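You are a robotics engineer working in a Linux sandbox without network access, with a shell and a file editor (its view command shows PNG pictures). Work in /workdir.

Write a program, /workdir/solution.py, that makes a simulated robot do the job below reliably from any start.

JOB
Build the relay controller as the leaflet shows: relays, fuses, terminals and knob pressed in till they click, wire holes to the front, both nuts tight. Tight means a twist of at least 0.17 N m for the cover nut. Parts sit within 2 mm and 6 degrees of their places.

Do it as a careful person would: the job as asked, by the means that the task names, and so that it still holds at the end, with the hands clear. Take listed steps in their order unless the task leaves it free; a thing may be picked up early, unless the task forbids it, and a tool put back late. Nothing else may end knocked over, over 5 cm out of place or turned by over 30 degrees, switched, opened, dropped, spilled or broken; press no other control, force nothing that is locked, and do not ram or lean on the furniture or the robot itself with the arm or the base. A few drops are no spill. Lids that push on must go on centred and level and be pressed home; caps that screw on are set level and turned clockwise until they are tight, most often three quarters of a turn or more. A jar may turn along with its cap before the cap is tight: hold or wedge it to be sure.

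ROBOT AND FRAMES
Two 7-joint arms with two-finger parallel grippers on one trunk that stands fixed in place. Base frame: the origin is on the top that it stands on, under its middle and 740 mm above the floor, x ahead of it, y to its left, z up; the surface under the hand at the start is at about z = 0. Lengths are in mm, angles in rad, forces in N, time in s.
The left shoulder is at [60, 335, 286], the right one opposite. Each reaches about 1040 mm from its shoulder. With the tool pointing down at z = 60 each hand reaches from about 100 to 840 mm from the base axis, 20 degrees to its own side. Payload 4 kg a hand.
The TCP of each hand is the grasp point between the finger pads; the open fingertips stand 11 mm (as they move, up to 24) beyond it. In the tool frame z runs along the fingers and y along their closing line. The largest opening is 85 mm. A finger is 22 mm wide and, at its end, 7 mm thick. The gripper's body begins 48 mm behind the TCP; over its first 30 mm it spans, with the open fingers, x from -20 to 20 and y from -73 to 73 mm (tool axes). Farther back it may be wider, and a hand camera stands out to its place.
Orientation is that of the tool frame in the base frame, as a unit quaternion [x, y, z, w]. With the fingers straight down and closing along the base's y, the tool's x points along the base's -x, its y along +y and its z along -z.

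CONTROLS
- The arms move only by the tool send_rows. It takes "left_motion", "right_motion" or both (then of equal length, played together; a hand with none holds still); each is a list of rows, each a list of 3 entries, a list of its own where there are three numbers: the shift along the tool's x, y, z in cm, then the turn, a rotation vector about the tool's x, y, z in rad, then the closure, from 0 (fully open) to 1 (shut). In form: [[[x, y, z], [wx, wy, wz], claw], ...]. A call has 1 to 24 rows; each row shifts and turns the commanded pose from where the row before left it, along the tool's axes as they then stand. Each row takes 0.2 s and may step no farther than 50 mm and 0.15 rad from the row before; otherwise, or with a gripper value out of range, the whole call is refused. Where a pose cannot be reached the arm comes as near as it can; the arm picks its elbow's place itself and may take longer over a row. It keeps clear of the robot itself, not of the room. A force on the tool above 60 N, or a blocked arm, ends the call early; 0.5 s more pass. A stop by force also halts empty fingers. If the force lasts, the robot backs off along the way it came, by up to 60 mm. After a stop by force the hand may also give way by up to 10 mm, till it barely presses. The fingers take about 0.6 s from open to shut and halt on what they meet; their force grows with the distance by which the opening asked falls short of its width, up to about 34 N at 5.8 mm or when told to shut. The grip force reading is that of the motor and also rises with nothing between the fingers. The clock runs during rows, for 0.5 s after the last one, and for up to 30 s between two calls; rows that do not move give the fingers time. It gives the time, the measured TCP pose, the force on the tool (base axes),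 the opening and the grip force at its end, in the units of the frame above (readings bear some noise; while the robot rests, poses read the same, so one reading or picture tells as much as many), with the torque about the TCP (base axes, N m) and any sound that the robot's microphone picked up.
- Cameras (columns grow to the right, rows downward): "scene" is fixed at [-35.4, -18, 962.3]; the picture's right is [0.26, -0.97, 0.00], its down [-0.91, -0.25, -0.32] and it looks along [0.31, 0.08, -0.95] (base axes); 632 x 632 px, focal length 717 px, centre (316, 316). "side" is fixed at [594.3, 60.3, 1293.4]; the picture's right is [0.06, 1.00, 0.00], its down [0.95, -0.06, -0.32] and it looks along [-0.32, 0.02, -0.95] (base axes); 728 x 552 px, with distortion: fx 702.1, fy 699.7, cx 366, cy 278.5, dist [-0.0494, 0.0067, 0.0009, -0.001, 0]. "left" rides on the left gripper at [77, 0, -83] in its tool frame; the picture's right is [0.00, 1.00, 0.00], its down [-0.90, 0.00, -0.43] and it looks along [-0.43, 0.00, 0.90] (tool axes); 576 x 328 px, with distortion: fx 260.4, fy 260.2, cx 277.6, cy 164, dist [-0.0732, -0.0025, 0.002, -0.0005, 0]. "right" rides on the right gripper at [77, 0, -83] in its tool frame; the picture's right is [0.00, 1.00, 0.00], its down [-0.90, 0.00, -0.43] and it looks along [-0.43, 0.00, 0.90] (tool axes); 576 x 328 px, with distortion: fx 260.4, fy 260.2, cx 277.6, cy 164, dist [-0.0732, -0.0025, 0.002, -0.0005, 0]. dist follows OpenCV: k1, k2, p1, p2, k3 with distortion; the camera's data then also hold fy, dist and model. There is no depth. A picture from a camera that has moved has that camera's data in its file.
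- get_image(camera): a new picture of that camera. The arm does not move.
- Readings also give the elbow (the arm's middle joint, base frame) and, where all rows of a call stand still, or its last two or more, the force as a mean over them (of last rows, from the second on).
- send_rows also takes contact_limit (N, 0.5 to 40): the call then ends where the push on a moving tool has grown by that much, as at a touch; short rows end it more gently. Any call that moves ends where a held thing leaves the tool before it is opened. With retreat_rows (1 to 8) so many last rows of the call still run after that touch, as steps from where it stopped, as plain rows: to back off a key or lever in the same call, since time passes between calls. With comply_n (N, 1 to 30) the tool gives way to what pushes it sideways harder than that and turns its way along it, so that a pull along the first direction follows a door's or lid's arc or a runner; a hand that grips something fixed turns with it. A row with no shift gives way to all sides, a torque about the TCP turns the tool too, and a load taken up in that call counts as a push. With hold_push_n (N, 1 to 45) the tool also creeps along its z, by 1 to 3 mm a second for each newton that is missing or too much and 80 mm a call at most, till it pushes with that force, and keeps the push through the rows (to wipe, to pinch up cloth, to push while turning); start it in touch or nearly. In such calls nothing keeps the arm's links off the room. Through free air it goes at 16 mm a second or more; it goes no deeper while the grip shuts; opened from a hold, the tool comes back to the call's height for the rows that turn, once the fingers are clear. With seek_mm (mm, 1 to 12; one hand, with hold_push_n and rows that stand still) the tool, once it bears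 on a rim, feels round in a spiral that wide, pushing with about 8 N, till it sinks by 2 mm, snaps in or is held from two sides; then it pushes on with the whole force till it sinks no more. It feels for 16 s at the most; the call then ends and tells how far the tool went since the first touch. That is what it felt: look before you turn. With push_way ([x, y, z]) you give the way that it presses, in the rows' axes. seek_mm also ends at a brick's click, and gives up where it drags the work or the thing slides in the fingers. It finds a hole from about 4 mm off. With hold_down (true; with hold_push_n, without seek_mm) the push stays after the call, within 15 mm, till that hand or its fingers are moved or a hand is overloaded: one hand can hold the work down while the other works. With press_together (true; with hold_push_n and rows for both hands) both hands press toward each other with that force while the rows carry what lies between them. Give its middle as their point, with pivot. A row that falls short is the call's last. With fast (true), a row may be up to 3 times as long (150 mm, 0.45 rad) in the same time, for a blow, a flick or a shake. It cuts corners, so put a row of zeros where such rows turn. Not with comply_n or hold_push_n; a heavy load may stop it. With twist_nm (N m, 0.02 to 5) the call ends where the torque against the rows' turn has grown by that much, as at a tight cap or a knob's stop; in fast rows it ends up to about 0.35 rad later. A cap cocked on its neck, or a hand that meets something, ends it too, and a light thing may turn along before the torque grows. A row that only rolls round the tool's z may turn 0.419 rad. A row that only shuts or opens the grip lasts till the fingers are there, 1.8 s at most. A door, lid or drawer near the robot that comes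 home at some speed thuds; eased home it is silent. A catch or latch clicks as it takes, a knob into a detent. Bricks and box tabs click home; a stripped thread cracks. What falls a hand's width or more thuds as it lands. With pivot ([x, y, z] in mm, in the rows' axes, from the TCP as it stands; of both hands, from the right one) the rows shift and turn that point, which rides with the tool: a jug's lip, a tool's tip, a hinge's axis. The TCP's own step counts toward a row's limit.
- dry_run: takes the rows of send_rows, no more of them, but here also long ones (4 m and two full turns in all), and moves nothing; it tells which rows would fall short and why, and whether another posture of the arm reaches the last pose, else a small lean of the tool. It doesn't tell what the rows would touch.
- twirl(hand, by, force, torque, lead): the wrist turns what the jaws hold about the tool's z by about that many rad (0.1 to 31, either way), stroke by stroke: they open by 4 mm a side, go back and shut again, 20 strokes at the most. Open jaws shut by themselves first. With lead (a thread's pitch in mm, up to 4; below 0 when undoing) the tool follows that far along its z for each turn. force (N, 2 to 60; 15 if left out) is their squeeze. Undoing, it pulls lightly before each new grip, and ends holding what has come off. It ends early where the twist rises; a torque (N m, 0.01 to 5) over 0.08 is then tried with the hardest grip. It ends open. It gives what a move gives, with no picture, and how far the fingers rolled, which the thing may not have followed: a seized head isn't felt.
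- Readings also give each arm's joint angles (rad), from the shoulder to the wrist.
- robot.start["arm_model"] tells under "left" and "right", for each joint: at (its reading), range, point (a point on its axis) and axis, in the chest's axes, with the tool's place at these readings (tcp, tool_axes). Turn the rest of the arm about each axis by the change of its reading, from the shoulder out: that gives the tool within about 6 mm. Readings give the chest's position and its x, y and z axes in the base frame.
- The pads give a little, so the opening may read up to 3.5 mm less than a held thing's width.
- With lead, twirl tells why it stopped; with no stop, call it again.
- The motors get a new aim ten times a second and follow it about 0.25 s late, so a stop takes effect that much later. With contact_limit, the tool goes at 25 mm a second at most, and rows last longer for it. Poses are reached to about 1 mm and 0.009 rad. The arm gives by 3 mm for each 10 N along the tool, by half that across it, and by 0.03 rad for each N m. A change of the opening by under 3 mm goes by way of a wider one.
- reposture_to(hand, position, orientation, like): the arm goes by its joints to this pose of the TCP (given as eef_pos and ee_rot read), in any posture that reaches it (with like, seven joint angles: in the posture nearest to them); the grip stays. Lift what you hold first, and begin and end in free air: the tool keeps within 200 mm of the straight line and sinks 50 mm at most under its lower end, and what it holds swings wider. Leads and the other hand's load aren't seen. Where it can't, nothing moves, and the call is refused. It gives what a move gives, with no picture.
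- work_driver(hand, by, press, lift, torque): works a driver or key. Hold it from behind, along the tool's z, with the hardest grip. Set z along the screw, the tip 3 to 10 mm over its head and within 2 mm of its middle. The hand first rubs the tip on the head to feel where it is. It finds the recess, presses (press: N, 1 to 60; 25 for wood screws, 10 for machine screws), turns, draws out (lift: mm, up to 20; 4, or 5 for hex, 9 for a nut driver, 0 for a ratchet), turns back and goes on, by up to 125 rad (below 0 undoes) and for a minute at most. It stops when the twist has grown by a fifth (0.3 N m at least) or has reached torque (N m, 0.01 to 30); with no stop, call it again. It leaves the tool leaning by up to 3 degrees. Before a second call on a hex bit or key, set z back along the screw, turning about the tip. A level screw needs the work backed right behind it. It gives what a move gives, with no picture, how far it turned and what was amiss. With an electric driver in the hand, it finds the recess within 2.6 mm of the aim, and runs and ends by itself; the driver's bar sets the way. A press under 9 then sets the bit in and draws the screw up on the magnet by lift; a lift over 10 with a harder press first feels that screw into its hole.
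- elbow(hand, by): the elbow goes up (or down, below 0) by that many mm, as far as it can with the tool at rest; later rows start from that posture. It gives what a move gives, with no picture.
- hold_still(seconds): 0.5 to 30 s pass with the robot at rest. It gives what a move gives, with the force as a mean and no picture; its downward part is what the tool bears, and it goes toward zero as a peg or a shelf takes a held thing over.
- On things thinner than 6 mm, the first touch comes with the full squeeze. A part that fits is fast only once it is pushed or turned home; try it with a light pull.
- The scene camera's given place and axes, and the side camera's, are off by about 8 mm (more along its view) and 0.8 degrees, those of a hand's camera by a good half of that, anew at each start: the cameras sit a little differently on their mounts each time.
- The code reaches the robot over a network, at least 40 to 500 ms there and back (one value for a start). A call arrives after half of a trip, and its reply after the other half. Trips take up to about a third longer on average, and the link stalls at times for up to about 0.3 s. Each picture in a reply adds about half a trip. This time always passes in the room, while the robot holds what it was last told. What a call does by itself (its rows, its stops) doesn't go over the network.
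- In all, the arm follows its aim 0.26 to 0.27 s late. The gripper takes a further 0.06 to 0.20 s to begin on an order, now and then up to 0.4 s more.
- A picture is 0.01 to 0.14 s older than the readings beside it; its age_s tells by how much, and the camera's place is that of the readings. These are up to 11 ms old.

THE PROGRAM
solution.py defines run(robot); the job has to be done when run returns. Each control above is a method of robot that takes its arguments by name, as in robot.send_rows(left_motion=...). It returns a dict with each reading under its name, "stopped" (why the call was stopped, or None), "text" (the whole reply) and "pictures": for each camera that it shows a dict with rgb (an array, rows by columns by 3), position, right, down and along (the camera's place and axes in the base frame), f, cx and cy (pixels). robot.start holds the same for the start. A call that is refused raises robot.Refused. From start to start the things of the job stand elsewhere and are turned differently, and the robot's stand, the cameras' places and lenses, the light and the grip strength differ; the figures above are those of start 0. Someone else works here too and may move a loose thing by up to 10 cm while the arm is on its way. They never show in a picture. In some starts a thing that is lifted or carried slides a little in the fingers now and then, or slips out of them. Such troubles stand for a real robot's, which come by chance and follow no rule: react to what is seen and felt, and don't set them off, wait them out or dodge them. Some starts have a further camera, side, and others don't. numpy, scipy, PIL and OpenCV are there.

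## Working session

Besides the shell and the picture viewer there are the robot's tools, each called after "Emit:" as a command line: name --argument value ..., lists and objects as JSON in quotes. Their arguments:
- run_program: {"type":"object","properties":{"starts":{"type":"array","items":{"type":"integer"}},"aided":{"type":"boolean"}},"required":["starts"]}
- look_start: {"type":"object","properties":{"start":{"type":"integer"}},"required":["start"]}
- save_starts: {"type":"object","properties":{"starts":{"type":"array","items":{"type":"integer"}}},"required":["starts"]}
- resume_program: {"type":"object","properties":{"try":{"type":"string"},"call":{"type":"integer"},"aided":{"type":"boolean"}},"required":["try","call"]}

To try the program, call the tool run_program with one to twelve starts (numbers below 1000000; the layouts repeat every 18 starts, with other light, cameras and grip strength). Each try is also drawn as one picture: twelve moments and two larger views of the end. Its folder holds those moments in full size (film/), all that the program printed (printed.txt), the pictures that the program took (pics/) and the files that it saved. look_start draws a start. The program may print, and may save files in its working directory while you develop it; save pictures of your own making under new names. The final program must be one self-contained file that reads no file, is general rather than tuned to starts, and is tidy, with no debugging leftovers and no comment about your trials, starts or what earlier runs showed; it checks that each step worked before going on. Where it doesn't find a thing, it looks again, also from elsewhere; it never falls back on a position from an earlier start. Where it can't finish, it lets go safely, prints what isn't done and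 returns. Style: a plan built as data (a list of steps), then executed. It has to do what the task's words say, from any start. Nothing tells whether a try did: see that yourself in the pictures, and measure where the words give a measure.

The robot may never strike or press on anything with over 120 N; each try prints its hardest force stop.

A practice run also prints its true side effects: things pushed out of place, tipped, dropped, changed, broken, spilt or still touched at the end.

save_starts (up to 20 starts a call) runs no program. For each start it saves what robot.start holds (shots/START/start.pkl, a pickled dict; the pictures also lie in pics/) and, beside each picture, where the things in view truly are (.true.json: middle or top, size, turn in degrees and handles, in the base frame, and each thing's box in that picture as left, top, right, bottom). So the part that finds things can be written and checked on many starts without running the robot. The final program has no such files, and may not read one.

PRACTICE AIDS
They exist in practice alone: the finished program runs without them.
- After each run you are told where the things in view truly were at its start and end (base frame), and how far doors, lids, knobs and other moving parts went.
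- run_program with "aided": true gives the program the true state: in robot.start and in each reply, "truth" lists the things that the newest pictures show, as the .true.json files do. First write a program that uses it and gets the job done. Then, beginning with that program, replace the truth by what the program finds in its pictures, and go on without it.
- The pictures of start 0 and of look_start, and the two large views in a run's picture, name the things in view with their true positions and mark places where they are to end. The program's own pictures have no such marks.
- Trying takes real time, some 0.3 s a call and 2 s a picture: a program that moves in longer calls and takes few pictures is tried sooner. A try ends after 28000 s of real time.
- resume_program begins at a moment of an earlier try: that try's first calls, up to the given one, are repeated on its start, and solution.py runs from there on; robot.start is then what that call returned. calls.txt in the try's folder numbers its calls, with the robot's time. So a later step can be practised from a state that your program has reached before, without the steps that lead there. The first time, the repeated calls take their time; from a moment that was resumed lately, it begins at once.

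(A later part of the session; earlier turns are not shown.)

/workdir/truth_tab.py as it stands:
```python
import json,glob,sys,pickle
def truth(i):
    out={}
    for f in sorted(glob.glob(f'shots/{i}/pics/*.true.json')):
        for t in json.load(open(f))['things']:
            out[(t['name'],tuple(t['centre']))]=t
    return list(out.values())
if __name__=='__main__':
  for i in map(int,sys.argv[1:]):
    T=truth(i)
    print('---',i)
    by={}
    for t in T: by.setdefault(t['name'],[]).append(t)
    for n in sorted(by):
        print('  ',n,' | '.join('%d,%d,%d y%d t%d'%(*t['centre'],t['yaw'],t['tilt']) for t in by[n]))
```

```bash
cd /workdir; python3 - <<'E'
from truth_tab import truth
import pickle
for i in range(18):
    T=truth(i)
    s=pickle.load(open(f'shots/{i}/start.pkl','rb'))
    print(i,'L',s['left_eef_pos'],'R',s['right_eef_pos'],'chest',s['chest position'], [ (c,p['rgb'].shape[:2],round(p['f'])) for c,p in s['pictures'].items()])
    for n in ['spacer','controller board','controller cover','cover nut']:
        print('    ',n,' | '.join('%d,%d,%d y%d t%d'%(*t['centre'],t['yaw'],t['tilt']) for t in T if t['name']==n))
    print('     odd:',[(t['name'],t['centre'],t['yaw'],t['tilt']) for t in T if t['tilt']>2 and t['name'] not in('spacer','controller board')], set(t['name'] for t in T)-{'spacer','controller board','controller cover','cover nut','plug-in relay','green terminal','supply terminal','red fuse','blue fuse'})
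E
```

```text
0 L [421.9, 182.9, 318.2] R [431.4, -159.8, 292.1] chest [0.0, 0.1, 286.0] [('scene', (632, 632), 717), ('right', (328, 576), 260), ('left', (328, 576), 260), ('side', (552, 728), 702)]
     spacer 473,72,6 y-90 t90 | 228,-83,14 y159 t0 | 449,-120,14 y155 t0 | 171,89,6 y-34 t0
     controller board 218,265,43 y60 t11
     controller cover 396,285,37 y-90 t0
     cover nut 222,128,15 y-169 t0 | 240,36,15 y-90 t0
     odd: [] set()
1 L [420.1, 187.4, 297.4] R [502.9, -206.6, 263.3] chest [-0.0, -0.1, 285.9] [('scene', (632, 632), 693), ('right', (328, 576), 260), ('left', (328, 576), 260), ('side', (552, 728), 702)]
     spacer 171,-41,6 y8 t0 | 447,-241,14 y-6 t0 | 454,-128,14 y-17 t0 | 174,156,6 y103 t0
     controller board 221,287,43 y96 t16
     controller cover 407,317,37 y-91 t0
     cover nut 240,104,15 y-90 t0 | 240,36,15 y-90 t0
     odd: [] set()
2 L [366.4, 84.7, 349.6] R [463.4, -411.5, 344.6] chest [-0.1, -0.1, 285.6] [('scene', (632, 632), 868), ('right', (328, 576), 260), ('left', (328, 576), 260), ('side', (552, 728), 702)]
     spacer 410,-25,14 y78 t0 | 179,-167,6 y143 t0 | 471,-342,6 y89 t90 | 283,82,14 y-28 t0
     controller board 204,240,41 y-175 t10
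     controller cover 396,185,37 y-90 t0
     cover nut 229,83,15 y44 t0 | 240,-64,15 y-90 t0
     odd: [] set()
3 L [414.6, 199.2, 276.1] R [487.9, -239.5, 281.3] chest [-0.0, 0.0, 285.8] [('scene', (632, 632), 759), ('right', (328, 576), 260), ('left', (328, 576), 260), ('side', (552, 728), 663)]
     spacer 479,101,6 y61 t0 | 208,-97,6 y101 t0 | 162,240,6 y-68 t0 | 227,-69,14 y-176 t0
     controller board 231,372,41 y-144 t6
     controller cover 410,355,37 y-114 t0
     cover nut 240,104,15 y-90 t0 | 240,36,15 y-90 t0
     odd: [] set()
4 L [434.3, 151.3, 310.6] R [501.7, -208.9, 299.6] chest [0.1, -0.2, 285.7] [('scene', (632, 632), 836), ('right', (328, 576), 260), ('left', (328, 576), 260), ('side', (552, 728), 702)]
     spacer 406,182,14 y-132 t0 | 601,-182,6 y31 t0 | 156,131,6 y-145 t0 | 451,-129,14 y-61 t0
     controller board 236,338,45 y-77 t6
     controller cover 401,378,37 y124 t0
     cover nut 233,171,15 y58 t0 | 240,36,15 y-90 t0
     odd: [('green terminal', [235.0, -141.0, 15.0], 95.0, 90)] set()
5 L [369.5, 69.5, 354.8] R [472.0, -269.5, 327.5] chest [-0.1, 0.1, 285.9] [('scene', (632, 632), 676), ('right', (328, 576), 260), ('left', (328, 576), 260), ('side', (552, 728), 544)]
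     spacer 204,-21,6 y-22 t0 | 280,216,14 y-109 t0 | 240,-57,14 y84 t0 | 160,-103,6 y-73 t0
     controller board 204,361,39 y-89 t14
     controller cover 424,282,37 y-84 t0
     cover nut 240,104,15 y-90 t0 | 240,36,15 y-90 t0
     odd: [('blue fuse', [353.0, -135.0, 19.0], 13.0, 90)] set()
6 L [542.5, 34.1, 286.8] R [510.5, -430.9, 288.9] chest [0.2, 0.2, 285.9] [('scene', (632, 632), 598), ('right', (328, 576), 260), ('left', (328, 576), 260), ('side', (552, 728), 633)]
     spacer 310,199,14 y150 t0 | 155,-125,6 y-154 t0 | 179,81,6 y-109 t0 | 269,-395,6 y83 t0
     controller board 182,196,37 y125 t6
     controller cover 418,225,37 y-85 t0
     cover nut 232,73,15 y15 t0 | 224,-83,15 y118 t0
     odd: [] set()
7 L [477.2, 260.1, 301.6] R [433.6, -153.7, 250.3] chest [0.0, 0.1, 285.8] [('scene', (632, 632), 746), ('right', (328, 576), 260), ('left', (328, 576), 260), ('side', (552, 728), 702)]
     spacer 463,-104,14 y90 t0 | 449,-149,14 y167 t0 | 221,90,14 y61 t0 | 486,7,6 y-9 t0
     controller board 249,427,45 y-12 t0
     controller cover 396,385,37 y-90 t0
     cover nut 244,137,15 y1 t0 | 243,43,15 y66 t0
     odd: [] set()
8 L [543.4, 10.8, 331.4] R [489.3, -457.4, 330.0] chest [0.1, -0.0, 286.0] [('scene', (632, 632), 710), ('right', (328, 576), 260), ('left', (328, 576), 260), ('side', (552, 728), 702)]
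     spacer 308,199,14 y102 t0 | 474,147,6 y-26 t0 | 200,-162,6 y-26 t0 | 378,-404,6 y145 t0
     controller board 187,122,37 y-74 t10
     controller cover 396,185,37 y-90 t0
     cover nut 240,4,15 y-90 t0 | 240,-64,15 y-90 t0
     odd: [] set()
9 L [375.5, 25.3, 267.9] R [534.3, -449.6, 282.8] chest [0.1, 0.1, 285.8] [('scene', (632, 632), 833), ('right', (328, 576), 260), ('left', (328, 576), 260), ('side', (552, 728), 646)]
     spacer 479,-170,6 y-31 t0 | 479,156,6 y31 t0 | 208,-168,6 y-90 t90 | 298,87,14 y-124 t0
     controller board 200,168,39 y143 t8
     controller cover 396,185,37 y-90 t0
     cover nut 240,4,15 y-90 t0 | 240,-64,15 y-90 t0
     odd: [] set()
10 L [413.1, 201.0, 335.8] R [432.2, -157.8, 272.8] chest [0.1, 0.1, 285.8] [('scene', (632, 632), 767), ('right', (328, 576), 260), ('left', (328, 576), 260), ('side', (552, 728), 654)]
     spacer 455,269,14 y40 t0 | 208,-36,6 y90 t90 | 547,-179,6 y92 t0 | 475,-181,6 y89 t0
     controller board 239,311,43 y-175 t8
     controller cover 406,383,37 y-104 t0
     cover nut 240,104,15 y-90 t0 | 221,54,15 y-138 t0
     odd: [] set()
11 L [431.4, 159.2, 271.8] R [492.1, -231.0, 275.8] chest [0.1, -0.2, 285.8] [('scene', (632, 632), 697), ('right', (328, 576), 260), ('left', (328, 576), 260), ('side', (552, 728), 528)]
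     spacer 479,23,6 y58 t0 | 478,217,6 y168 t0 | 253,-126,14 y24 t0 | 192,163,6 y-110 t0
     controller board 210,346,40 y65 t12
     controller cover 396,285,37 y-90 t0
     cover nut 240,104,15 y-90 t0 | 240,36,15 y-90 t0
     odd: [] set()
12 L [373.3, -48.2, 281.9] R [420.3, -445.5, 281.4] chest [0.1, 0.2, 285.9] [('scene', (632, 632), 868), ('right', (328, 576), 260), ('left', (328, 576), 260), ('side', (552, 728), 702)]
     spacer 112,-15,6 y-123 t0 | 460,-90,14 y-59 t0 | 385,-143,14 y-108 t0 | 288,-358,14 y108 t0
     controller board 169,172,34 y28 t4
     controller cover 367,216,37 y73 t0
     cover nut 240,4,15 y-90 t0 | 226,-82,15 y-168 t0
     odd: [] set()
13 L [454.0, 299.2, 316.3] R [451.4, -87.5, 300.9] chest [-0.1, -0.0, 285.7] [('scene', (632, 632), 752), ('right', (328, 576), 260), ('left', (328, 576), 260), ('side', (552, 728), 680)]
     spacer 428,326,6 y17 t0 | 113,183,6 y148 t0 | 313,-168,14 y154 t0 | 265,-163,14 y-43 t0
     controller board 198,482,40 y117 t6
     controller cover 346,385,37 y-90 t0
     cover nut 190,204,15 y-90 t0 | 185,150,15 y-99 t0
     odd: [] set()
14 L [366.6, 84.2, 333.3] R [452.4, -301.1, 334.8] chest [0.1, -0.2, 285.9] [('scene', (632, 632), 621), ('right', (328, 576), 260), ('left', (328, 576), 260), ('side', (552, 728), 702)]
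     spacer 417,17,14 y7 t0 | 434,167,14 y116 t0 | 163,177,6 y-164 t0 | 226,-119,14 y112 t0
     controller board 235,352,43 y-11 t7
     controller cover 396,285,37 y-90 t0
     cover nut 240,104,15 y-90 t0 | 240,36,15 y-90 t0
     odd: [] set()
15 L [368.4, 75.8, 338.7] R [488.4, -312.1, 287.1] chest [0.1, 0.0, 285.9] [('scene', (632, 632), 843), ('right', (328, 576), 260), ('left', (328, 576), 260), ('side', (552, 728), 498)]
     spacer 478,224,6 y93 t0 | 419,-110,14 y-142 t0 | 207,-169,6 y-6 t0 | 98,-58,6 y-23 t0
     controller board 248,189,45 y-53 t0
     controller cover 396,185,37 y-90 t0
     cover nut 226,-42,15 y-159 t0 | 221,-127,15 y-6 t0
     odd: [] set()
16 L [404.1, 219.6, 324.2] R [358.5, -114.1, 354.8] chest [-0.0, 0.1, 285.8] [('scene', (632, 632), 637), ('right', (328, 576), 260), ('left', (328, 576), 260), ('side', (552, 728), 561)]
     spacer 183,203,6 y-162 t0 | 456,-99,14 y-174 t0 | 343,229,14 y-1 t0 | 477,-30,6 y-91 t90
     controller board 225,368,44 y-136 t10
     controller cover 404,374,37 y96 t0
     cover nut 228,228,15 y5 t0 | 242,65,15 y-150 t0
     odd: [] set()
17 L [375.5, 21.0, 276.1] R [473.0, -499.4, 266.4] chest [-0.1, -0.0, 285.9] [('scene', (632, 632), 853), ('right', (328, 576), 260), ('left', (328, 576), 260), ('side', (552, 728), 702)]
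     spacer 456,65,14 y-138 t0 | 112,-151,6 y133 t0 | 238,-274,14 y75 t0 | 351,-362,14 y112 t0
     controller board 235,216,45 y128 t0
     controller cover 396,185,37 y-90 t0
     cover nut 237,49,15 y94 t0 | 240,-64,15 y-90 t0
     odd: [] set()
```

Emit:
look_start --start 4

```text
t: 0.0
left_eef_pos: [434.3, 151.3, 310.6]
left_ee_rot: [-0.001, 1.0, 0.0, 0.0]
left_contact_force: [0.3, 0.4, 0.5]
left_moment: [0.0, -0.03, 0.02]
left_grip_width: 85.1
left_grip_force: 0.0
left_joint angles: [0.051, 0.307, -0.536, 1.527, 0.159, 1.351, 2.541]
left_elbow: [183.9, 330.0, 689.5]
right_eef_pos: [501.7, -208.9, 299.6]
right_ee_rot: [0.0, 1.0, 0.0, 0.0]
right_contact_force: [-0.1, 0.1, 0.1]
right_moment: [-0.02, 0.0, -0.01]
right_grip_width: 85.2
right_grip_force: 0.1
right_joint angles: [-0.307, 0.531, -0.956, 1.403, 0.429, 1.428, 2.499]
right_elbow: [253.8, -398.7, 654.6]
chest position: [0.1, -0.2, 285.7]
chest axes: [[1.0, 0.0004, 0.0], [-0.0004, 1.0, 0.0], [0.0, 0.0, 1.0]]
pictures: runs/002_start4/pics/000_scene.png, runs/002_start4/pics/000_right.png, runs/002_start4/pics/000_left.png, runs/002_start4/pics/000_side.png
```

```bash
cd /workdir; python3 - <<'E'
from PIL import Image
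a=Image.open('shots/13/pics/000_scene.png').crop((270,40,632,400)).resize((1448,1440),Image.LANCZOS)
a.save('tmp/leaf.png')
E
ls; ls pics
```

```text
pics
runs
shots
start0
tmp
truth_tab.py
```

View /workdir/tmp/leaf.png

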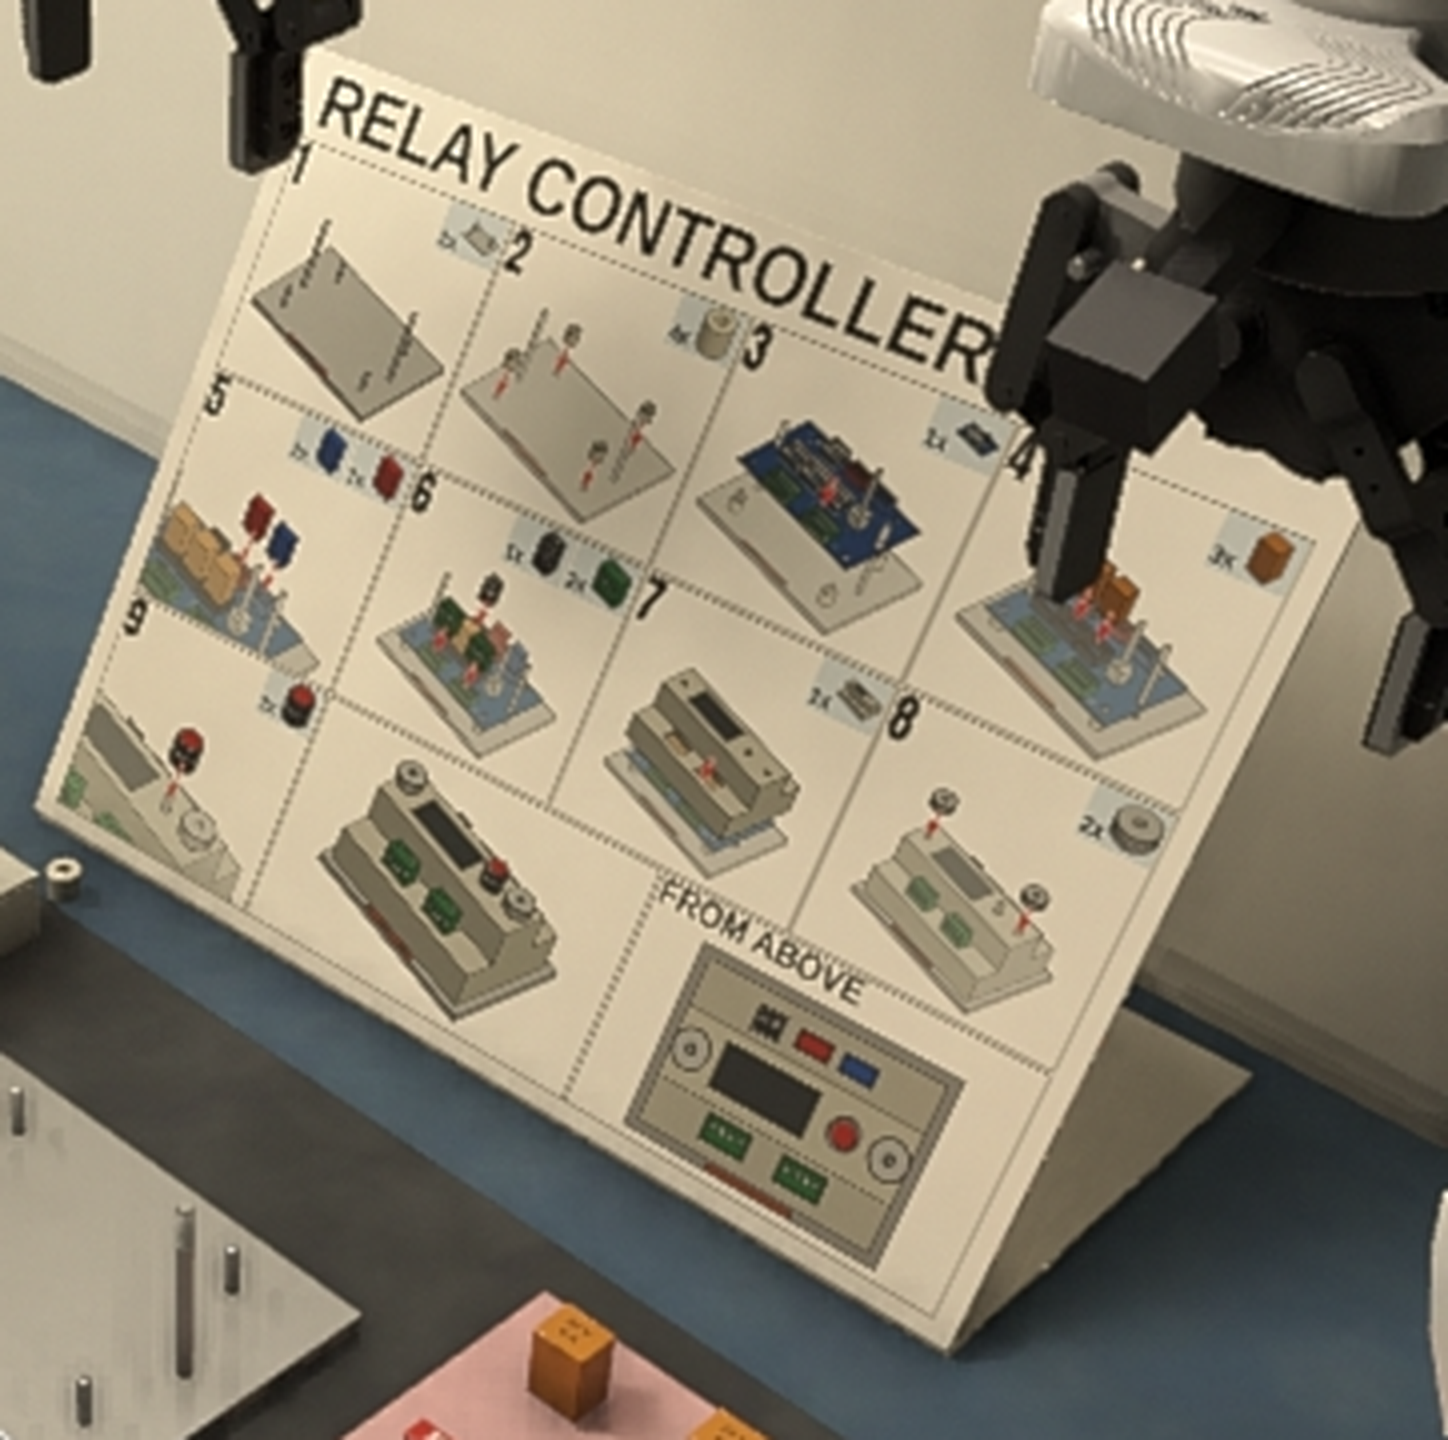

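View /workdir/runs/002_start4/pics/000_scene.png

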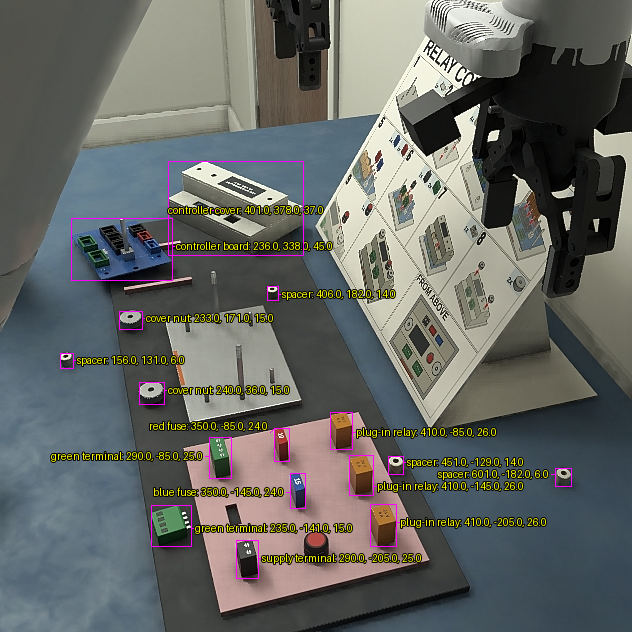

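```bash
cd /workdir; python3 - <<'E'
from truth_tab import truth
import pickle
import numpy as np
for i in range(18):
    s=pickle.load(open(f'shots/{i}/start.pkl','rb'))
    p=s['pictures']['scene'];q=s['pictures']['side']
    r=[t['centre'][:2] for t in truth(i) if t['name']=='red fuse']
    print(i,r,'scene',p['position'],np.round(p['along'],2),'side',q['position'],np.round(q['along'],2), s['pictures']['left']['f'], s['pictures']['left']['cx'],s['pictures']['left']['dist'])
E
python3 -c "
from PIL import Image
ims=[Image.open(f'/workdir/shots/{i}/pics/000_side.png') for i in range(18)]
W=Image.new('RGB',(364*5,276*4))
for i,im in enumerate(ims): W.paste(im.resize((364,276),Image.LANCZOS),((i%5)*364,(i//5)*276))
W.save(f'/workdir/tmp/m0.png')
"
```

```text
0 [[350.0, -85.0]] scene [-35.4 -18.  962.3] [ 0.31  0.08 -0.95] side [ 594.3   60.3 1293.4] [-0.32  0.02 -0.95] 260.4 277.6 [-0.0732 -0.0025  0.002  -0.0005  0.    ]
1 [[350.0, -85.0]] scene [ -52.5 -375.5  888.6] [ 0.39  0.43 -0.82] side [-145.9   41.6 1357.6] [ 0.29  0.02 -0.96] 260.4 277.6 [-0.0732 -0.0025  0.002  -0.0005  0.    ]
2 [[350.0, -185.0]] scene [ 221.5 -636.9  837.8] [ 0.2   0.57 -0.79] side [ -40.4 -112.8  999.4] [ 0.32  0.1  -0.94] 260.4 277.6 [-0.0732 -0.0025  0.002  -0.0005  0.    ]
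3 [[350.0, -85.0]] scene [239.5 818.9 700.6] [ 0.08 -0.74 -0.67] side [ -61.5   68.9 1009.8] [ 0.34 -0.   -0.94] 260.4 277.6 [-0.0732 -0.0025  0.002  -0.0005  0.    ]
4 [[350.0, -85.0]] scene [ 219.6 -657.3  614.1] [ 0.22  0.78 -0.59] side [  44.3  138.6 1042.3] [ 0.29 -0.03 -0.96] 260.4 277.6 [-0.0732 -0.0025  0.002  -0.0005  0.    ]
5 [[350.0, -85.0]] scene [-260.  -409.   778.2] [ 0.59  0.41 -0.69] side [ -28.    63.1 1055.4] [ 0.26 -0.04 -0.96] 260.4 277.6 [-0.0732 -0.0025  0.002  -0.0005  0.    ]
6 [[350.0, -185.0]] scene [ 332.4 -797.3  677.8] [-0.09  0.76 -0.64] side [-3.0000e-01 -2.3400e+01  1.0264e+03] [ 0.25 -0.09 -0.96] 260.4 277.6 [-0.0732 -0.0025  0.002  -0.0005  0.    ]
7 [[350.0, 15.0]] scene [-173.  -303.7  723.1] [ 0.6   0.46 -0.65] side [-37.8 299.1 956.6] [ 0.42 -0.22 -0.88] 260.4 277.6 [-0.0732 -0.0025  0.002  -0.0005  0.    ]
8 [[350.0, -185.0]] scene [486.1 552.  741.7] [-0.23 -0.67 -0.71] side [-108.    79.1 1331. ] [ 0.32 -0.1  -0.94] 260.4 277.6 [-0.0732 -0.0025  0.002  -0.0005  0.    ]
9 [[350.0, -185.0]] scene [198.4 664.3 635.7] [ 0.15 -0.78 -0.61] side [  79.9 -830.2  627.5] [ 0.33  0.78 -0.53] 260.4 277.6 [-0.0732 -0.0025  0.002  -0.0005  0.    ]
10 [[350.0, -85.0]] scene [ -38.5 -367.7  832.3] [ 0.42  0.48 -0.77] side [ 151.8  195.2 1052.8] [ 0.16 -0.13 -0.98] 260.4 277.6 [-0.0732 -0.0025  0.002  -0.0005  0.    ]
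11 [[350.0, -85.0]] scene [-153.5 -468.6  739.3] [ 0.54  0.53 -0.66] side [  65.2  164.6 1047.5] [ 0.22 -0.1  -0.97] 260.4 277.6 [-0.0732 -0.0025  0.002  -0.0005  0.    ]
12 [[350.0, -185.0]] scene [ 364.1 -932.9  323.6] [-0.09  0.97 -0.22] side [ -98.1  -60.1 1038.8] [ 0.39 -0.   -0.92] 260.4 277.6 [-0.0732 -0.0025  0.002  -0.0005  0.    ]
13 [[300.0, 15.0]] scene [-166.6 -380.4  706.3] [ 0.52  0.55 -0.65] side [  42.1  195.7 1037.4] [ 0.25 -0.16 -0.95] 260.4 277.6 [-0.0732 -0.0025  0.002  -0.0005  0.    ]
14 [[350.0, -85.0]] scene [-139.9 -460.8  784. ] [ 0.52  0.49 -0.7 ] side [-124.3 -141.3 1341.7] [ 0.27  0.1  -0.96] 260.4 277.6 [-0.0732 -0.0025  0.002  -0.0005  0.    ]
15 [[350.0, -185.0]] scene [405.7 713.1 611.8] [-0.12 -0.81 -0.58] side [ -29.   -20.1 1037.8] [ 0.22 -0.03 -0.97] 260.4 277.6 [-0.0732 -0.0025  0.002  -0.0005  0.    ]
16 [[350.0, -35.0]] scene [ -74.9 -351.1  785.7] [ 0.35  0.56 -0.75] side [ 121.   280.5 1003. ] [ 0.17 -0.18 -0.97] 260.4 277.6 [-0.0732 -0.0025  0.002  -0.0005  0.    ]
17 [[350.0, -185.0]] scene [ 326.  -813.6  721.8] [-0.06  0.75 -0.66] side [  37.9  -96.8 1049.8] [ 0.26  0.04 -0.96] 260.4 277.6 [-0.0732 -0.0025  0.002  -0.0005  0.    ]
```

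View /workdir/tmp/m0.png

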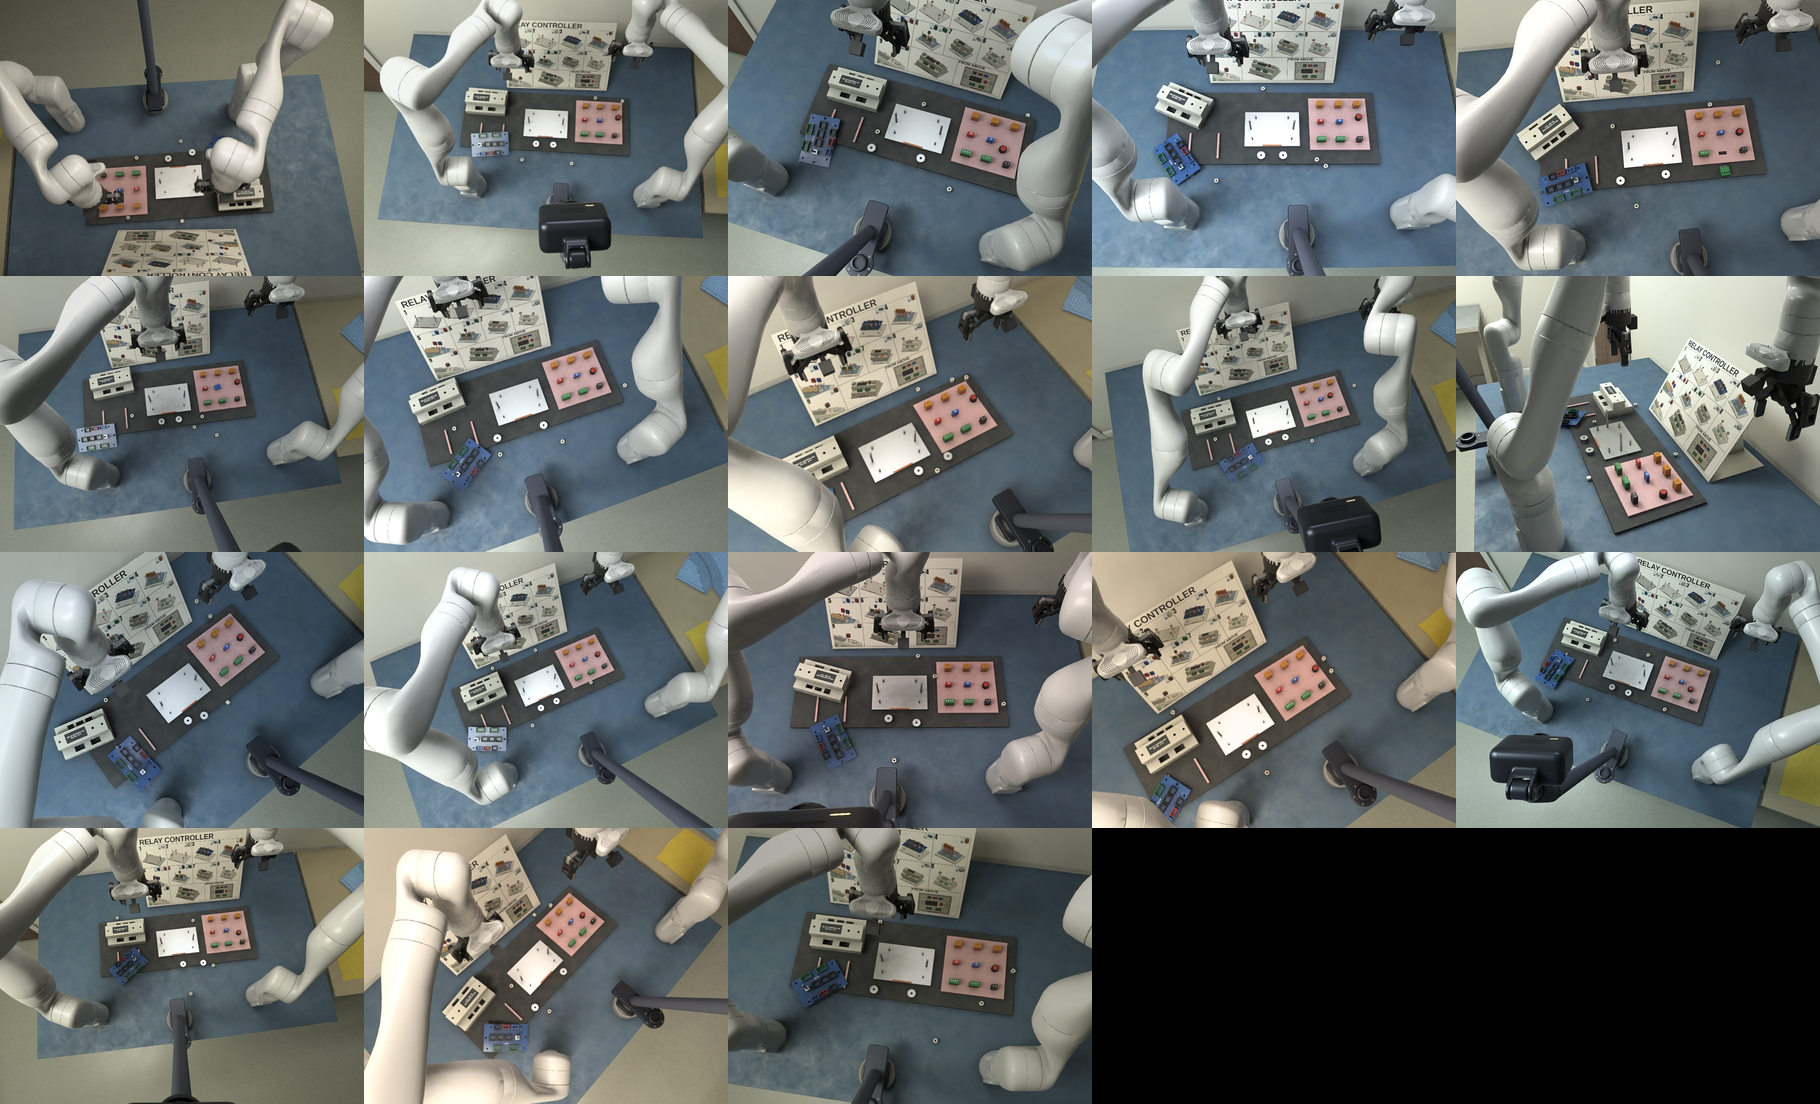

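```bash
cd /workdir; cat > solution.py <<'E'
import numpy as np, pickle, time
from scipy.spatial.transform import Rotation as Rot

def down(yaw=0.0, pitch=0.0):
    return Rot.from_euler('z', yaw, degrees=True) * Rot.from_quat([0,1,0,0]) * Rot.from_euler('y', pitch, degrees=True)

LOG=[]
class Arm:
    def __init__(s, robot, side):
        s.r=robot; s.side=side; s.last=robot.start; s.claw=0.0
    def pose(s):
        return np.array(s.last[s.side+'_eef_pos']), Rot.from_quat(s.last[s.side+'_ee_rot'])
    def go(s,p,R,**kw):
        p=np.array(p,float)
        p0,R0=s.pose()
        rv=(R0.inv()*R).as_rotvec()
        n=int(max(1,np.ceil(np.linalg.norm(p-p0)/40),np.ceil(np.linalg.norm(rv)/0.14)))
        rows=[];Rc=R0
        for i in range(n):
            rows.append([(Rc.inv().apply((p-p0)/n)/10).tolist(),(rv/n).tolist(),s.claw])
            Rc=Rc*Rot.from_rotvec(rv/n)
        for i in range(0,n,24):
            t=time.time()
            s.last=s.r.send_rows(**{s.side+'_motion':rows[i:i+24]},**kw)
            print(s.side,'go',p,n,'->',s.last[s.side+'_eef_pos'],s.last[s.side+'_ee_rot'],s.last['stopped'],'t',s.last['t'],list(s.last['pictures']),round(time.time()-t,2))
    def look(s,tag):
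        t=time.time()
        r=s.r.get_image(camera=s.side)
        print('look',round(time.time()-t,2),r['t'] if 't' in r else None)
        LOG.append((tag,s.side,dict(r),dict(s.last)))

def run(robot):
    print([a for a in dir(robot) if not a.startswith('_')])
    print(robot.start.get('truth'))
    L=Arm(robot,'left');R=Arm(robot,'right')
    L.go([330,70,200],down());print(L.last['text']);L.look('plate')
    print(LOG[-1][2]['text'], LOG[-1][2].keys())
    L.go([330,70,120],down());L.look('plate')
    L.go([330,70,120],down(45));L.look('plate')
    L.go([330,70,120],down(90));L.look('plate')
    L.go([330,70,120],down(0));L.look('plate')
    L.go([290,70,110],down(0,25));L.look('plate')
    L.go([220,265,160],down());L.look('board')
    L.go([220,265,110],down(-30));L.look('board')
    L.go([220,265,110],down(60));L.look('board')
    L.go([396,285,130],down(0));L.look('cover')
    L.go([396,285,130],down(60));L.look('cover')
    L.go([350,300,300],down(0));L.look('cover')
    R.go([350,-145,200],down());R.look('pad')
    R.go([350,-145,90],down());R.look('pad')
    R.go([290,-145,70],down());R.look('pad')
    R.go([350,-145,90],down(-90));R.look('pad')
    R.go([350,-145,200],down(0));
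    R.go([400,0,250],down(0,-30));R.look('leaf')
    R.go([470,-50,150],down(0,-25));R.look('leaf')
    R.go([470,80,150],down(0,-25));R.look('leaf')
    R.go([470,200,170],down(0,-25)) if False else None
    pickle.dump(LOG,open('log.pkl','wb'))
E
```

```text
(no output)
```

Emit:
run_program --starts '[0]' --aided true

```text
start 0: the program ran to its end; ended at 55 s after 39 calls; force stops 0; side effects: none; picture: runs/003_start0/film.png
truly, at the start (base frame, mm): spacer middle [473.0, 72.0, 6.0], turned -90.0 degrees; spacer middle [228.0, -83.0, 14.0], turned 159.0 degrees; spacer middle [449.0, -120.0, 14.0], turned 155.0 degrees; spacer middle [171.0, 89.0, 6.0], turned -34.0 degrees; controller board middle [218.0, 265.0, 43.0], turned 60.0 degrees; controller cover middle [396.0, 285.0, 37.0], turned -90.0 degrees; plug-in relay middle [410.0, -85.0, 26.0], turned -90.0 degrees; plug-in relay middle [410.0, -145.0, 26.0], turned -90.0 degrees; plug-in relay middle [410.0, -205.0, 26.0], turned -90.0 degrees; green terminal middle [290.0, -85.0, 25.0], turned -90.0 degrees; green terminal middle [290.0, -145.0, 25.0], turned -90.0 degrees; supply terminal middle [290.0, -205.0, 25.0], turned -90.0 degrees; red fuse middle [350.0, -85.0, 24.0], turned -90.0 degrees; blue fuse middle [350.0, -145.0, 24.0], turned -90.0 degrees; cover nut middle [222.0, 128.0, 15.0], turned -169.0 degrees; cover nut middle [240.0, 36.0, 15.0], turned -90.0 degrees
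truly, at the end (base frame, mm): spacer middle [473.0, 72.0, 6.0], turned -90.0 degrees; spacer middle [228.0, -83.0, 14.0], turned 159.0 degrees; spacer middle [449.0, -120.0, 14.0], turned 155.0 degrees; spacer middle [171.0, 89.0, 6.0], turned -34.0 degrees; controller board middle [218.0, 265.0, 43.0], turned 60.0 degrees; controller cover middle [396.0, 285.0, 37.0], turned -90.0 degrees; plug-in relay middle [410.0, -85.0, 26.0], turned -90.0 degrees; plug-in relay middle [410.0, -145.0, 26.0], turned -90.0 degrees; plug-in relay middle [410.0, -205.0, 26.0], turned -90.0 degrees; green terminal middle [290.0, -85.0, 25.0], turned -90.0 degrees; green terminal middle [290.0, -145.0, 25.0], turned -90.0 degrees; supply terminal middle [290.0, -205.0, 25.0], turned -90.0 degrees; red fuse middle [350.0, -85.0, 24.0], turned -90.0 degrees; blue fuse middle [350.0, -145.0, 24.0], turned -90.0 degrees; cover nut middle [222.0, 128.0, 15.0], turned -169.0 degrees; cover nut middle [240.0, 36.0, 15.0], turned -90.0 degrees
12, 0.344, -0.74, 1.588, 0.237, 1.3, 2.478]
right_elbow: [199.5, -351.2, 682.6]
left joints allow a turn about the tool's z of: [1.92, -6.283]
chest position: [0.0, 0.1, 286.0]
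chest axes: [[1.0, 0.0, 0.0], [0.0, 1.0, 0.0], [0.0, 0.0, 1.0]]
look 1.31 None
taken dict_keys(['stopped', 'text', 'taken', 'truth', 'pictures'])
left go [330.  70. 120.] 3 -> [330.0, 68.7, 119.9] [0.0, 1.0, 0.001, -0.001] None t 4.2 [] 1.23
look 1.15 None
left go [330.  70. 120.] 6 -> [328.4, 69.4, 120.4] [-0.383, 0.924, -0.003, 0.0] None t 6.9 [] 1.82
look 1.67 None
left go [330.  70. 120.] 6 -> [329.4, 69.9, 120.1] [0.708, -0.706, 0.001, 0.001] None t 9.6 [] 1.56
look 1.27 None
left go [330.  70. 120.] 12 -> [330.0, 70.3, 120.0] [0.002, 1.0, 0.002, 0.001] None t 13.7 [] 2.78
look 1.5 None
left go [290.  70. 110.] 4 -> [289.1, 70.8, 111.1] [0.001, 0.976, -0.003, -0.218] None t 15.9 [] 1.44
look 1.16 None
left go [220. 265. 160.] 6 -> [220.7, 263.0, 158.0] [0.0, 1.0, 0.001, 0.003] None t 18.8 [] 1.97
look 1.15 None
left go [220. 265. 110.] 4 -> [219.6, 264.2, 133.7] [0.137, 0.991, 0.003, 0.0] None t 21.9 [] 2.31
look 1.12 None
left go [220. 265. 110.] 10 -> [220.8, 263.9, 130.9] [0.006, 1.0, 0.004, -0.003] None t 24.4 [] 1.7
look 1.13 None
left go [396. 285. 130.] 5 -> [397.3, 286.6, 129.3] [0.002, 1.0, -0.002, -0.004] None t 26.9 [] 1.88
look 1.1 None
left go [396. 285. 130.] 8 -> [395.1, 284.3, 130.0] [-0.503, 0.864, 0.001, 0.003] None t 30.1 [] 2.11
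look 1.13 None
left go [350. 300. 300.] 8 -> [348.0, 300.1, 299.8] [-0.001, 1.0, -0.003, 0.002] None t 33.2 [] 2.35
look 1.15 None
right go [ 350. -145.  200.] 4 -> [349.2, -145.5, 198.8] [0.0, 1.0, 0.0, 0.001] None t 35.5 [] 1.42
look 1.1 None
right go [ 350. -145.   90.] 3 -> [350.4, -143.8, 91.0] [-0.001, 1.0, 0.0, -0.001] None t 37.6 [] 1.59
look 1.1 None
right go [ 290. -145.   70.] 2 -> [291.8, -145.4, 70.3] [0.0, 1.0, 0.001, 0.002] None t 39.6 [] 1.12
look 1.16 None
right go [ 350. -145.   90.] 12 -> [348.8, -145.0, 89.4] [0.708, 0.706, -0.002, -0.003] None t 43.5 [] 2.8
look 1.56 None
right go [ 350. -145.  200.] 12 -> [349.4, -145.3, 200.4] [0.0, 1.0, 0.0, 0.002] None t 47.4 [] 2.71
right go [400.   0. 250.] 5 -> [399.1, 2.0, 247.8] [-0.002, 0.966, -0.003, 0.258] None t 49.4 [] 1.63
look 1.66 None
right go [470. -50. 150.] 4 -> [469.3, -49.6, 150.2] [0.001, 0.976, 0.002, 0.218] None t 51.8 [] 1.63
look 1.11 None
right go [470.  80. 150.] 4 -> [471.2, 82.3, 152.1] [0.002, 0.976, 0.0, 0.216] None t 54.1 [] 1.62
look 1.14 None
```

```bash
cd /workdir; ls runs/003_start0 runs/003_start0/pics | head -90; head -c 6000 runs/003_start0/printed.txt | cut -c1-600; head -20 runs/003_start0/calls.txt | cut -c1-200
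```

```text
runs/003_start0:
calls.txt
film
film.png
log.pkl
pics
printed.txt
solution.py

runs/003_start0/pics:
000_left.json
000_left.png
000_right.json
000_right.png
000_scene.json
000_scene.png
000_side.json
000_side.png
002_left.json
002_left.png
004_left.json
004_left.png
007_left.json
007_left.png
009_left.json
009_left.png
012_left.json
012_left.png
014_left.json
014_left.png
016_left.json
016_left.png
019_left.json
019_left.png
021_left.json
021_left.png
024_left.json
024_left.png
026_left.json
026_left.png
029_left.json
029_left.png
031_right.json
031_right.png
034_right.json
034_right.png
036_right.json
036_right.png
039_right.json
039_right.png
043_right.json
043_right.png
045_right.json
045_right.png
047_right.json
047_right.png
['Refused', 'start']
[{'name': 'spacer', 'centre': [473.0, 72.0, 6.0], 'size': [13.0, 12.0, 12.0], 'yaw': -90.0, 'tilt': 90, 'foot_top_z': [0.0, 12.0]}, {'name': 'spacer', 'centre': [228.0, -83.0, 14.0], 'size': [13.0, 12.0, 12.0], 'yaw': 159.0, 'tilt': 0, 'foot_top_z': [8.0, 20.0]}, {'name': 'spacer', 'centre': [449.0, -120.0, 14.0], 'size': [13.0, 12.0, 12.0], 'yaw': 155.0, 'tilt': 0, 'foot_top_z': [8.0, 20.0]}, {'name': 'spacer', 'centre': [171.0, 89.0, 6.0], 'size': [13.0, 12.0, 12.0], 'yaw': -34.0, 'tilt': 0, 'foot_top_z': [0.0, 12.0]}, {'name': 'controller board', 'centre': [218.0, 265.0, 43.0], 'size': [148
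left go [330.  70. 200.] 5 -> [332.0, 70.9, 200.0] [0.0, 1.0, 0.001, 0.0] None t 2.0 [] 1.39
t: 2.0
left_eef_pos: [332.0, 70.9, 200.0]
left_ee_rot: [0.0, 1.0, 0.001, 0.0]
left_contact_force: [-1.0, 0.3, -0.8]
left_moment: [0.0, 0.01, 0.0]
left_grip_width: 85.2
left_grip_force: 0.1
left_joint angles: [0.291, 0.351, -0.611, 1.88, 0.239, 0.986, 2.135]
left_elbow: [197.8, 295.0, 682.4]
right_eef_pos: [431.4, -159.9, 292.0]
right_ee_rot: [0.0, 1.0, 0.001, 0.0]
right_contact_force: [-0.4, -0.3, 0.6]
right_moment: [0.02, -0.03, -0.01]
right_grip_width: 85.2
right_grip_force: 0.1
right_joint angles: [-0.112, 0.344, -0.74, 1.588, 0.237, 1.3, 2.478]
right_elbow: [199.5, -351.2, 682.6]
left joints allow a turn about the tool's z of: [1.92, -6.283]
chest position: [0.0, 0.1, 286.0]
chest axes: [[1.0, 0.0, 0.0], [0.0, 1.0, 0.0], [0.0, 0.0, 1.0]]
look 1.31 None
taken dict_keys(['stopped', 'text', 'taken', 'truth', 'pictures'])
left go [330.  70. 120.] 3 -> [330.0, 68.7, 119.9] [0.0, 1.0, 0.001, -0.001] None t 4.2 [] 1.23
look 1.15 None
left go [330.  70. 120.] 6 -> [328.4, 69.4, 120.4] [-0.383, 0.924, -0.003, 0.0] None t 6.9 [] 1.82
look 1.67 None
left go [330.  70. 120.] 6 -> [329.4, 69.9, 120.1] [0.708, -0.706, 0.001, 0.001] None t 9.6 [] 1.56
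look 1.27 None
left go [330.  70. 120.] 12 -> [330.0, 70.3, 120.0] [0.002, 1.0, 0.002, 0.001] None t 13.7 [] 2.78
look 1.5 None
left go [290.  70. 110.] 4 -> [289.1, 70.8, 111.1] [0.001, 0.976, -0.003, -0.218] None t 15.9 [] 1.44
look 1.16 None
left go [220. 265. 160.] 6 -> [220.7, 263.0, 158.0] [0.0, 1.0, 0.001, 0.003] None t 18.8 [] 1.97
look 1.15 None
left go [220. 265. 110.] 4 -> [219.6, 264.2, 133.7] [0.137, 0.991, 0.003, 0.0] None t 21.9 [] 2.31
look 1.12 None
left go [220. 265. 110.] 10 -> [220.8, 263.9, 130.9] [0.006, 1.0, 0.004, -0.003] None t 24.4 [] 1.7
look 1.13 None
left go [396. 285. 130.] 5 -> [397.3, 286.6, 129.3] [0.002, 1.0, -0.002, -0.004] None t 26.9 [] 1.88
look 1.1 None
left go [396. 285. 130.] 8 -> [395.1, 284.3, 130.0] [-0.503, 0.864, 0.001, 0.003] None t 30.1 [] 2.11
look 1.13 None
left go [350. 300. 300.] 8 -> [348.0, 300.1, 299.8] [-0.001, 1.0, -0.003, 0.002] None t 33.2 [] 2.35
look 1.15 None
right go [ 350. -145.  200.] 4 -> [349.2, -145.5, 198.8] [0.0, 1.0, 0.0, 0.001] None t 35.5 [] 1.42
look 1.1 None
right go [ 350. -145.   90.] 3 -> [350.4, -143.8, 91.0] [-0.001, 1.0, 0.0, -0.001] None t 37.6 [] 1.59
look 1.1 None
right go [ 290. -145.   70.] 2 -> [291.8, -145.4, 70.3] [0.0, 1.0, 0.001, 0.002] None t 39.6 [] 1.12
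look 1.16 None
right go [ 350. -145.   90.] 12 -> [348.8, -145.0, 89.4] [0.708, 0.706, -0.002, -0.003] None t 43.5 [] 2.8
look 1.56 None
right go [ 350. -145.  200.] 12 -> [349.4, -145.3, 200.4] [0.0, 1.0, 0.0, 0.002] None t 47.4 [] 2.71
right go [400.   0. 250.] 5 -> [399.1, 2.0, 247.8] [-0.002, 0.966, -0.003, 0.258] None t 49.4 [] 1.63
look 1.66 None
right go [470. -50. 150.] 4 -> [469.3, -49.6, 150.2] [0.001, 0.976, 0.002, 0.218] None t 51.8 [] 1.63
look 1.11 None
right go [470.  80. 150.] 4 -> [471.2, 82.3, 152.1] [0.002, 0.976, 0.0, 0.216] None t 54.1 [] 1.62
look 1.14 None
1 2.0 s send_rows
2 2.4 s get_image
3 4.2 s send_rows
4 4.6 s get_image
5 6.9 s send_rows
6 7.3 s get_image
7 9.6 s send_rows
8 10.1 s get_image
9 13.7 s send_rows
10 14.0 s get_image
11 15.9 s send_rows
12 16.3 s get_image
13 18.8 s send_rows
14 19.2 s get_image
15 21.9 s send_rows
16 22.3 s get_image
17 24.4 s send_rows
18 24.9 s get_image
19 26.9 s send_rows
20 27.4 s get_image
```

View /workdir/runs/003_start0/film.png

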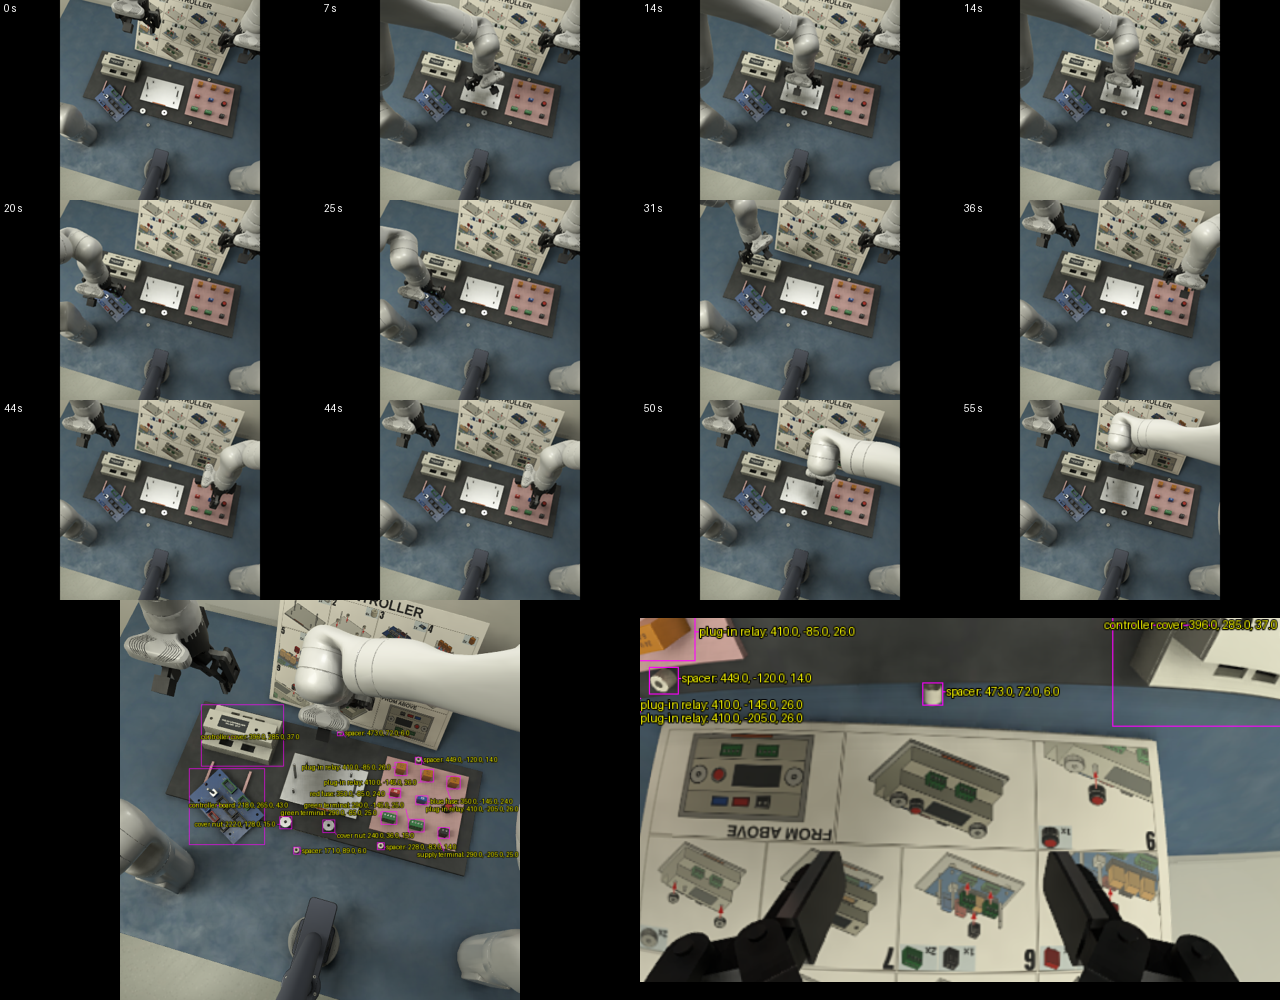

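```bash
cd /workdir; cat > mont.py <<'E'
import sys
from PIL import Image, ImageDraw
def mont(files,out,cols=2,scale=1.5,crop=None,rot=False):
    ims=[]
    for f in files:
        im=Image.open(f).convert('RGB') if isinstance(f,str) else Image.fromarray(f)
        if crop: im=im.crop(crop)
        if rot: im=im.rotate(180)
        im=im.resize((int(im.width*scale),int(im.height*scale)),Image.BICUBIC)
        if isinstance(f,str): ImageDraw.Draw(im).text((3,3),f.split('/')[-1],fill=(255,255,0))
        ims.append(im)
    w=max(i.width for i in ims);h=max(i.height for i in ims)
    W=Image.new('RGB',(w*cols,h*((len(ims)+cols-1)//cols)))
    for i,im in enumerate(ims): W.paste(im,((i%cols)*w,(i//cols)*h))
    W.save(out)
if __name__=='__main__':
    run=sys.argv[1]; cols=int(sys.argv[2]); sc=float(sys.argv[3])
    import glob
    fs=[]
    for n in sys.argv[4:]:
        fs+=sorted(glob.glob(f'runs/{run}*/pics/{int(n):03d}_*.png'))
    mont(fs,'tmp/m.png',cols,sc)
E
python3 mont.py 003 2 1.6 4 7 14 16 19 24; cp tmp/m.png tmp/m1.png;  python3 mont.py 003 2 1.6 26 31 34 36 39 45
```

```text
(no output)
```

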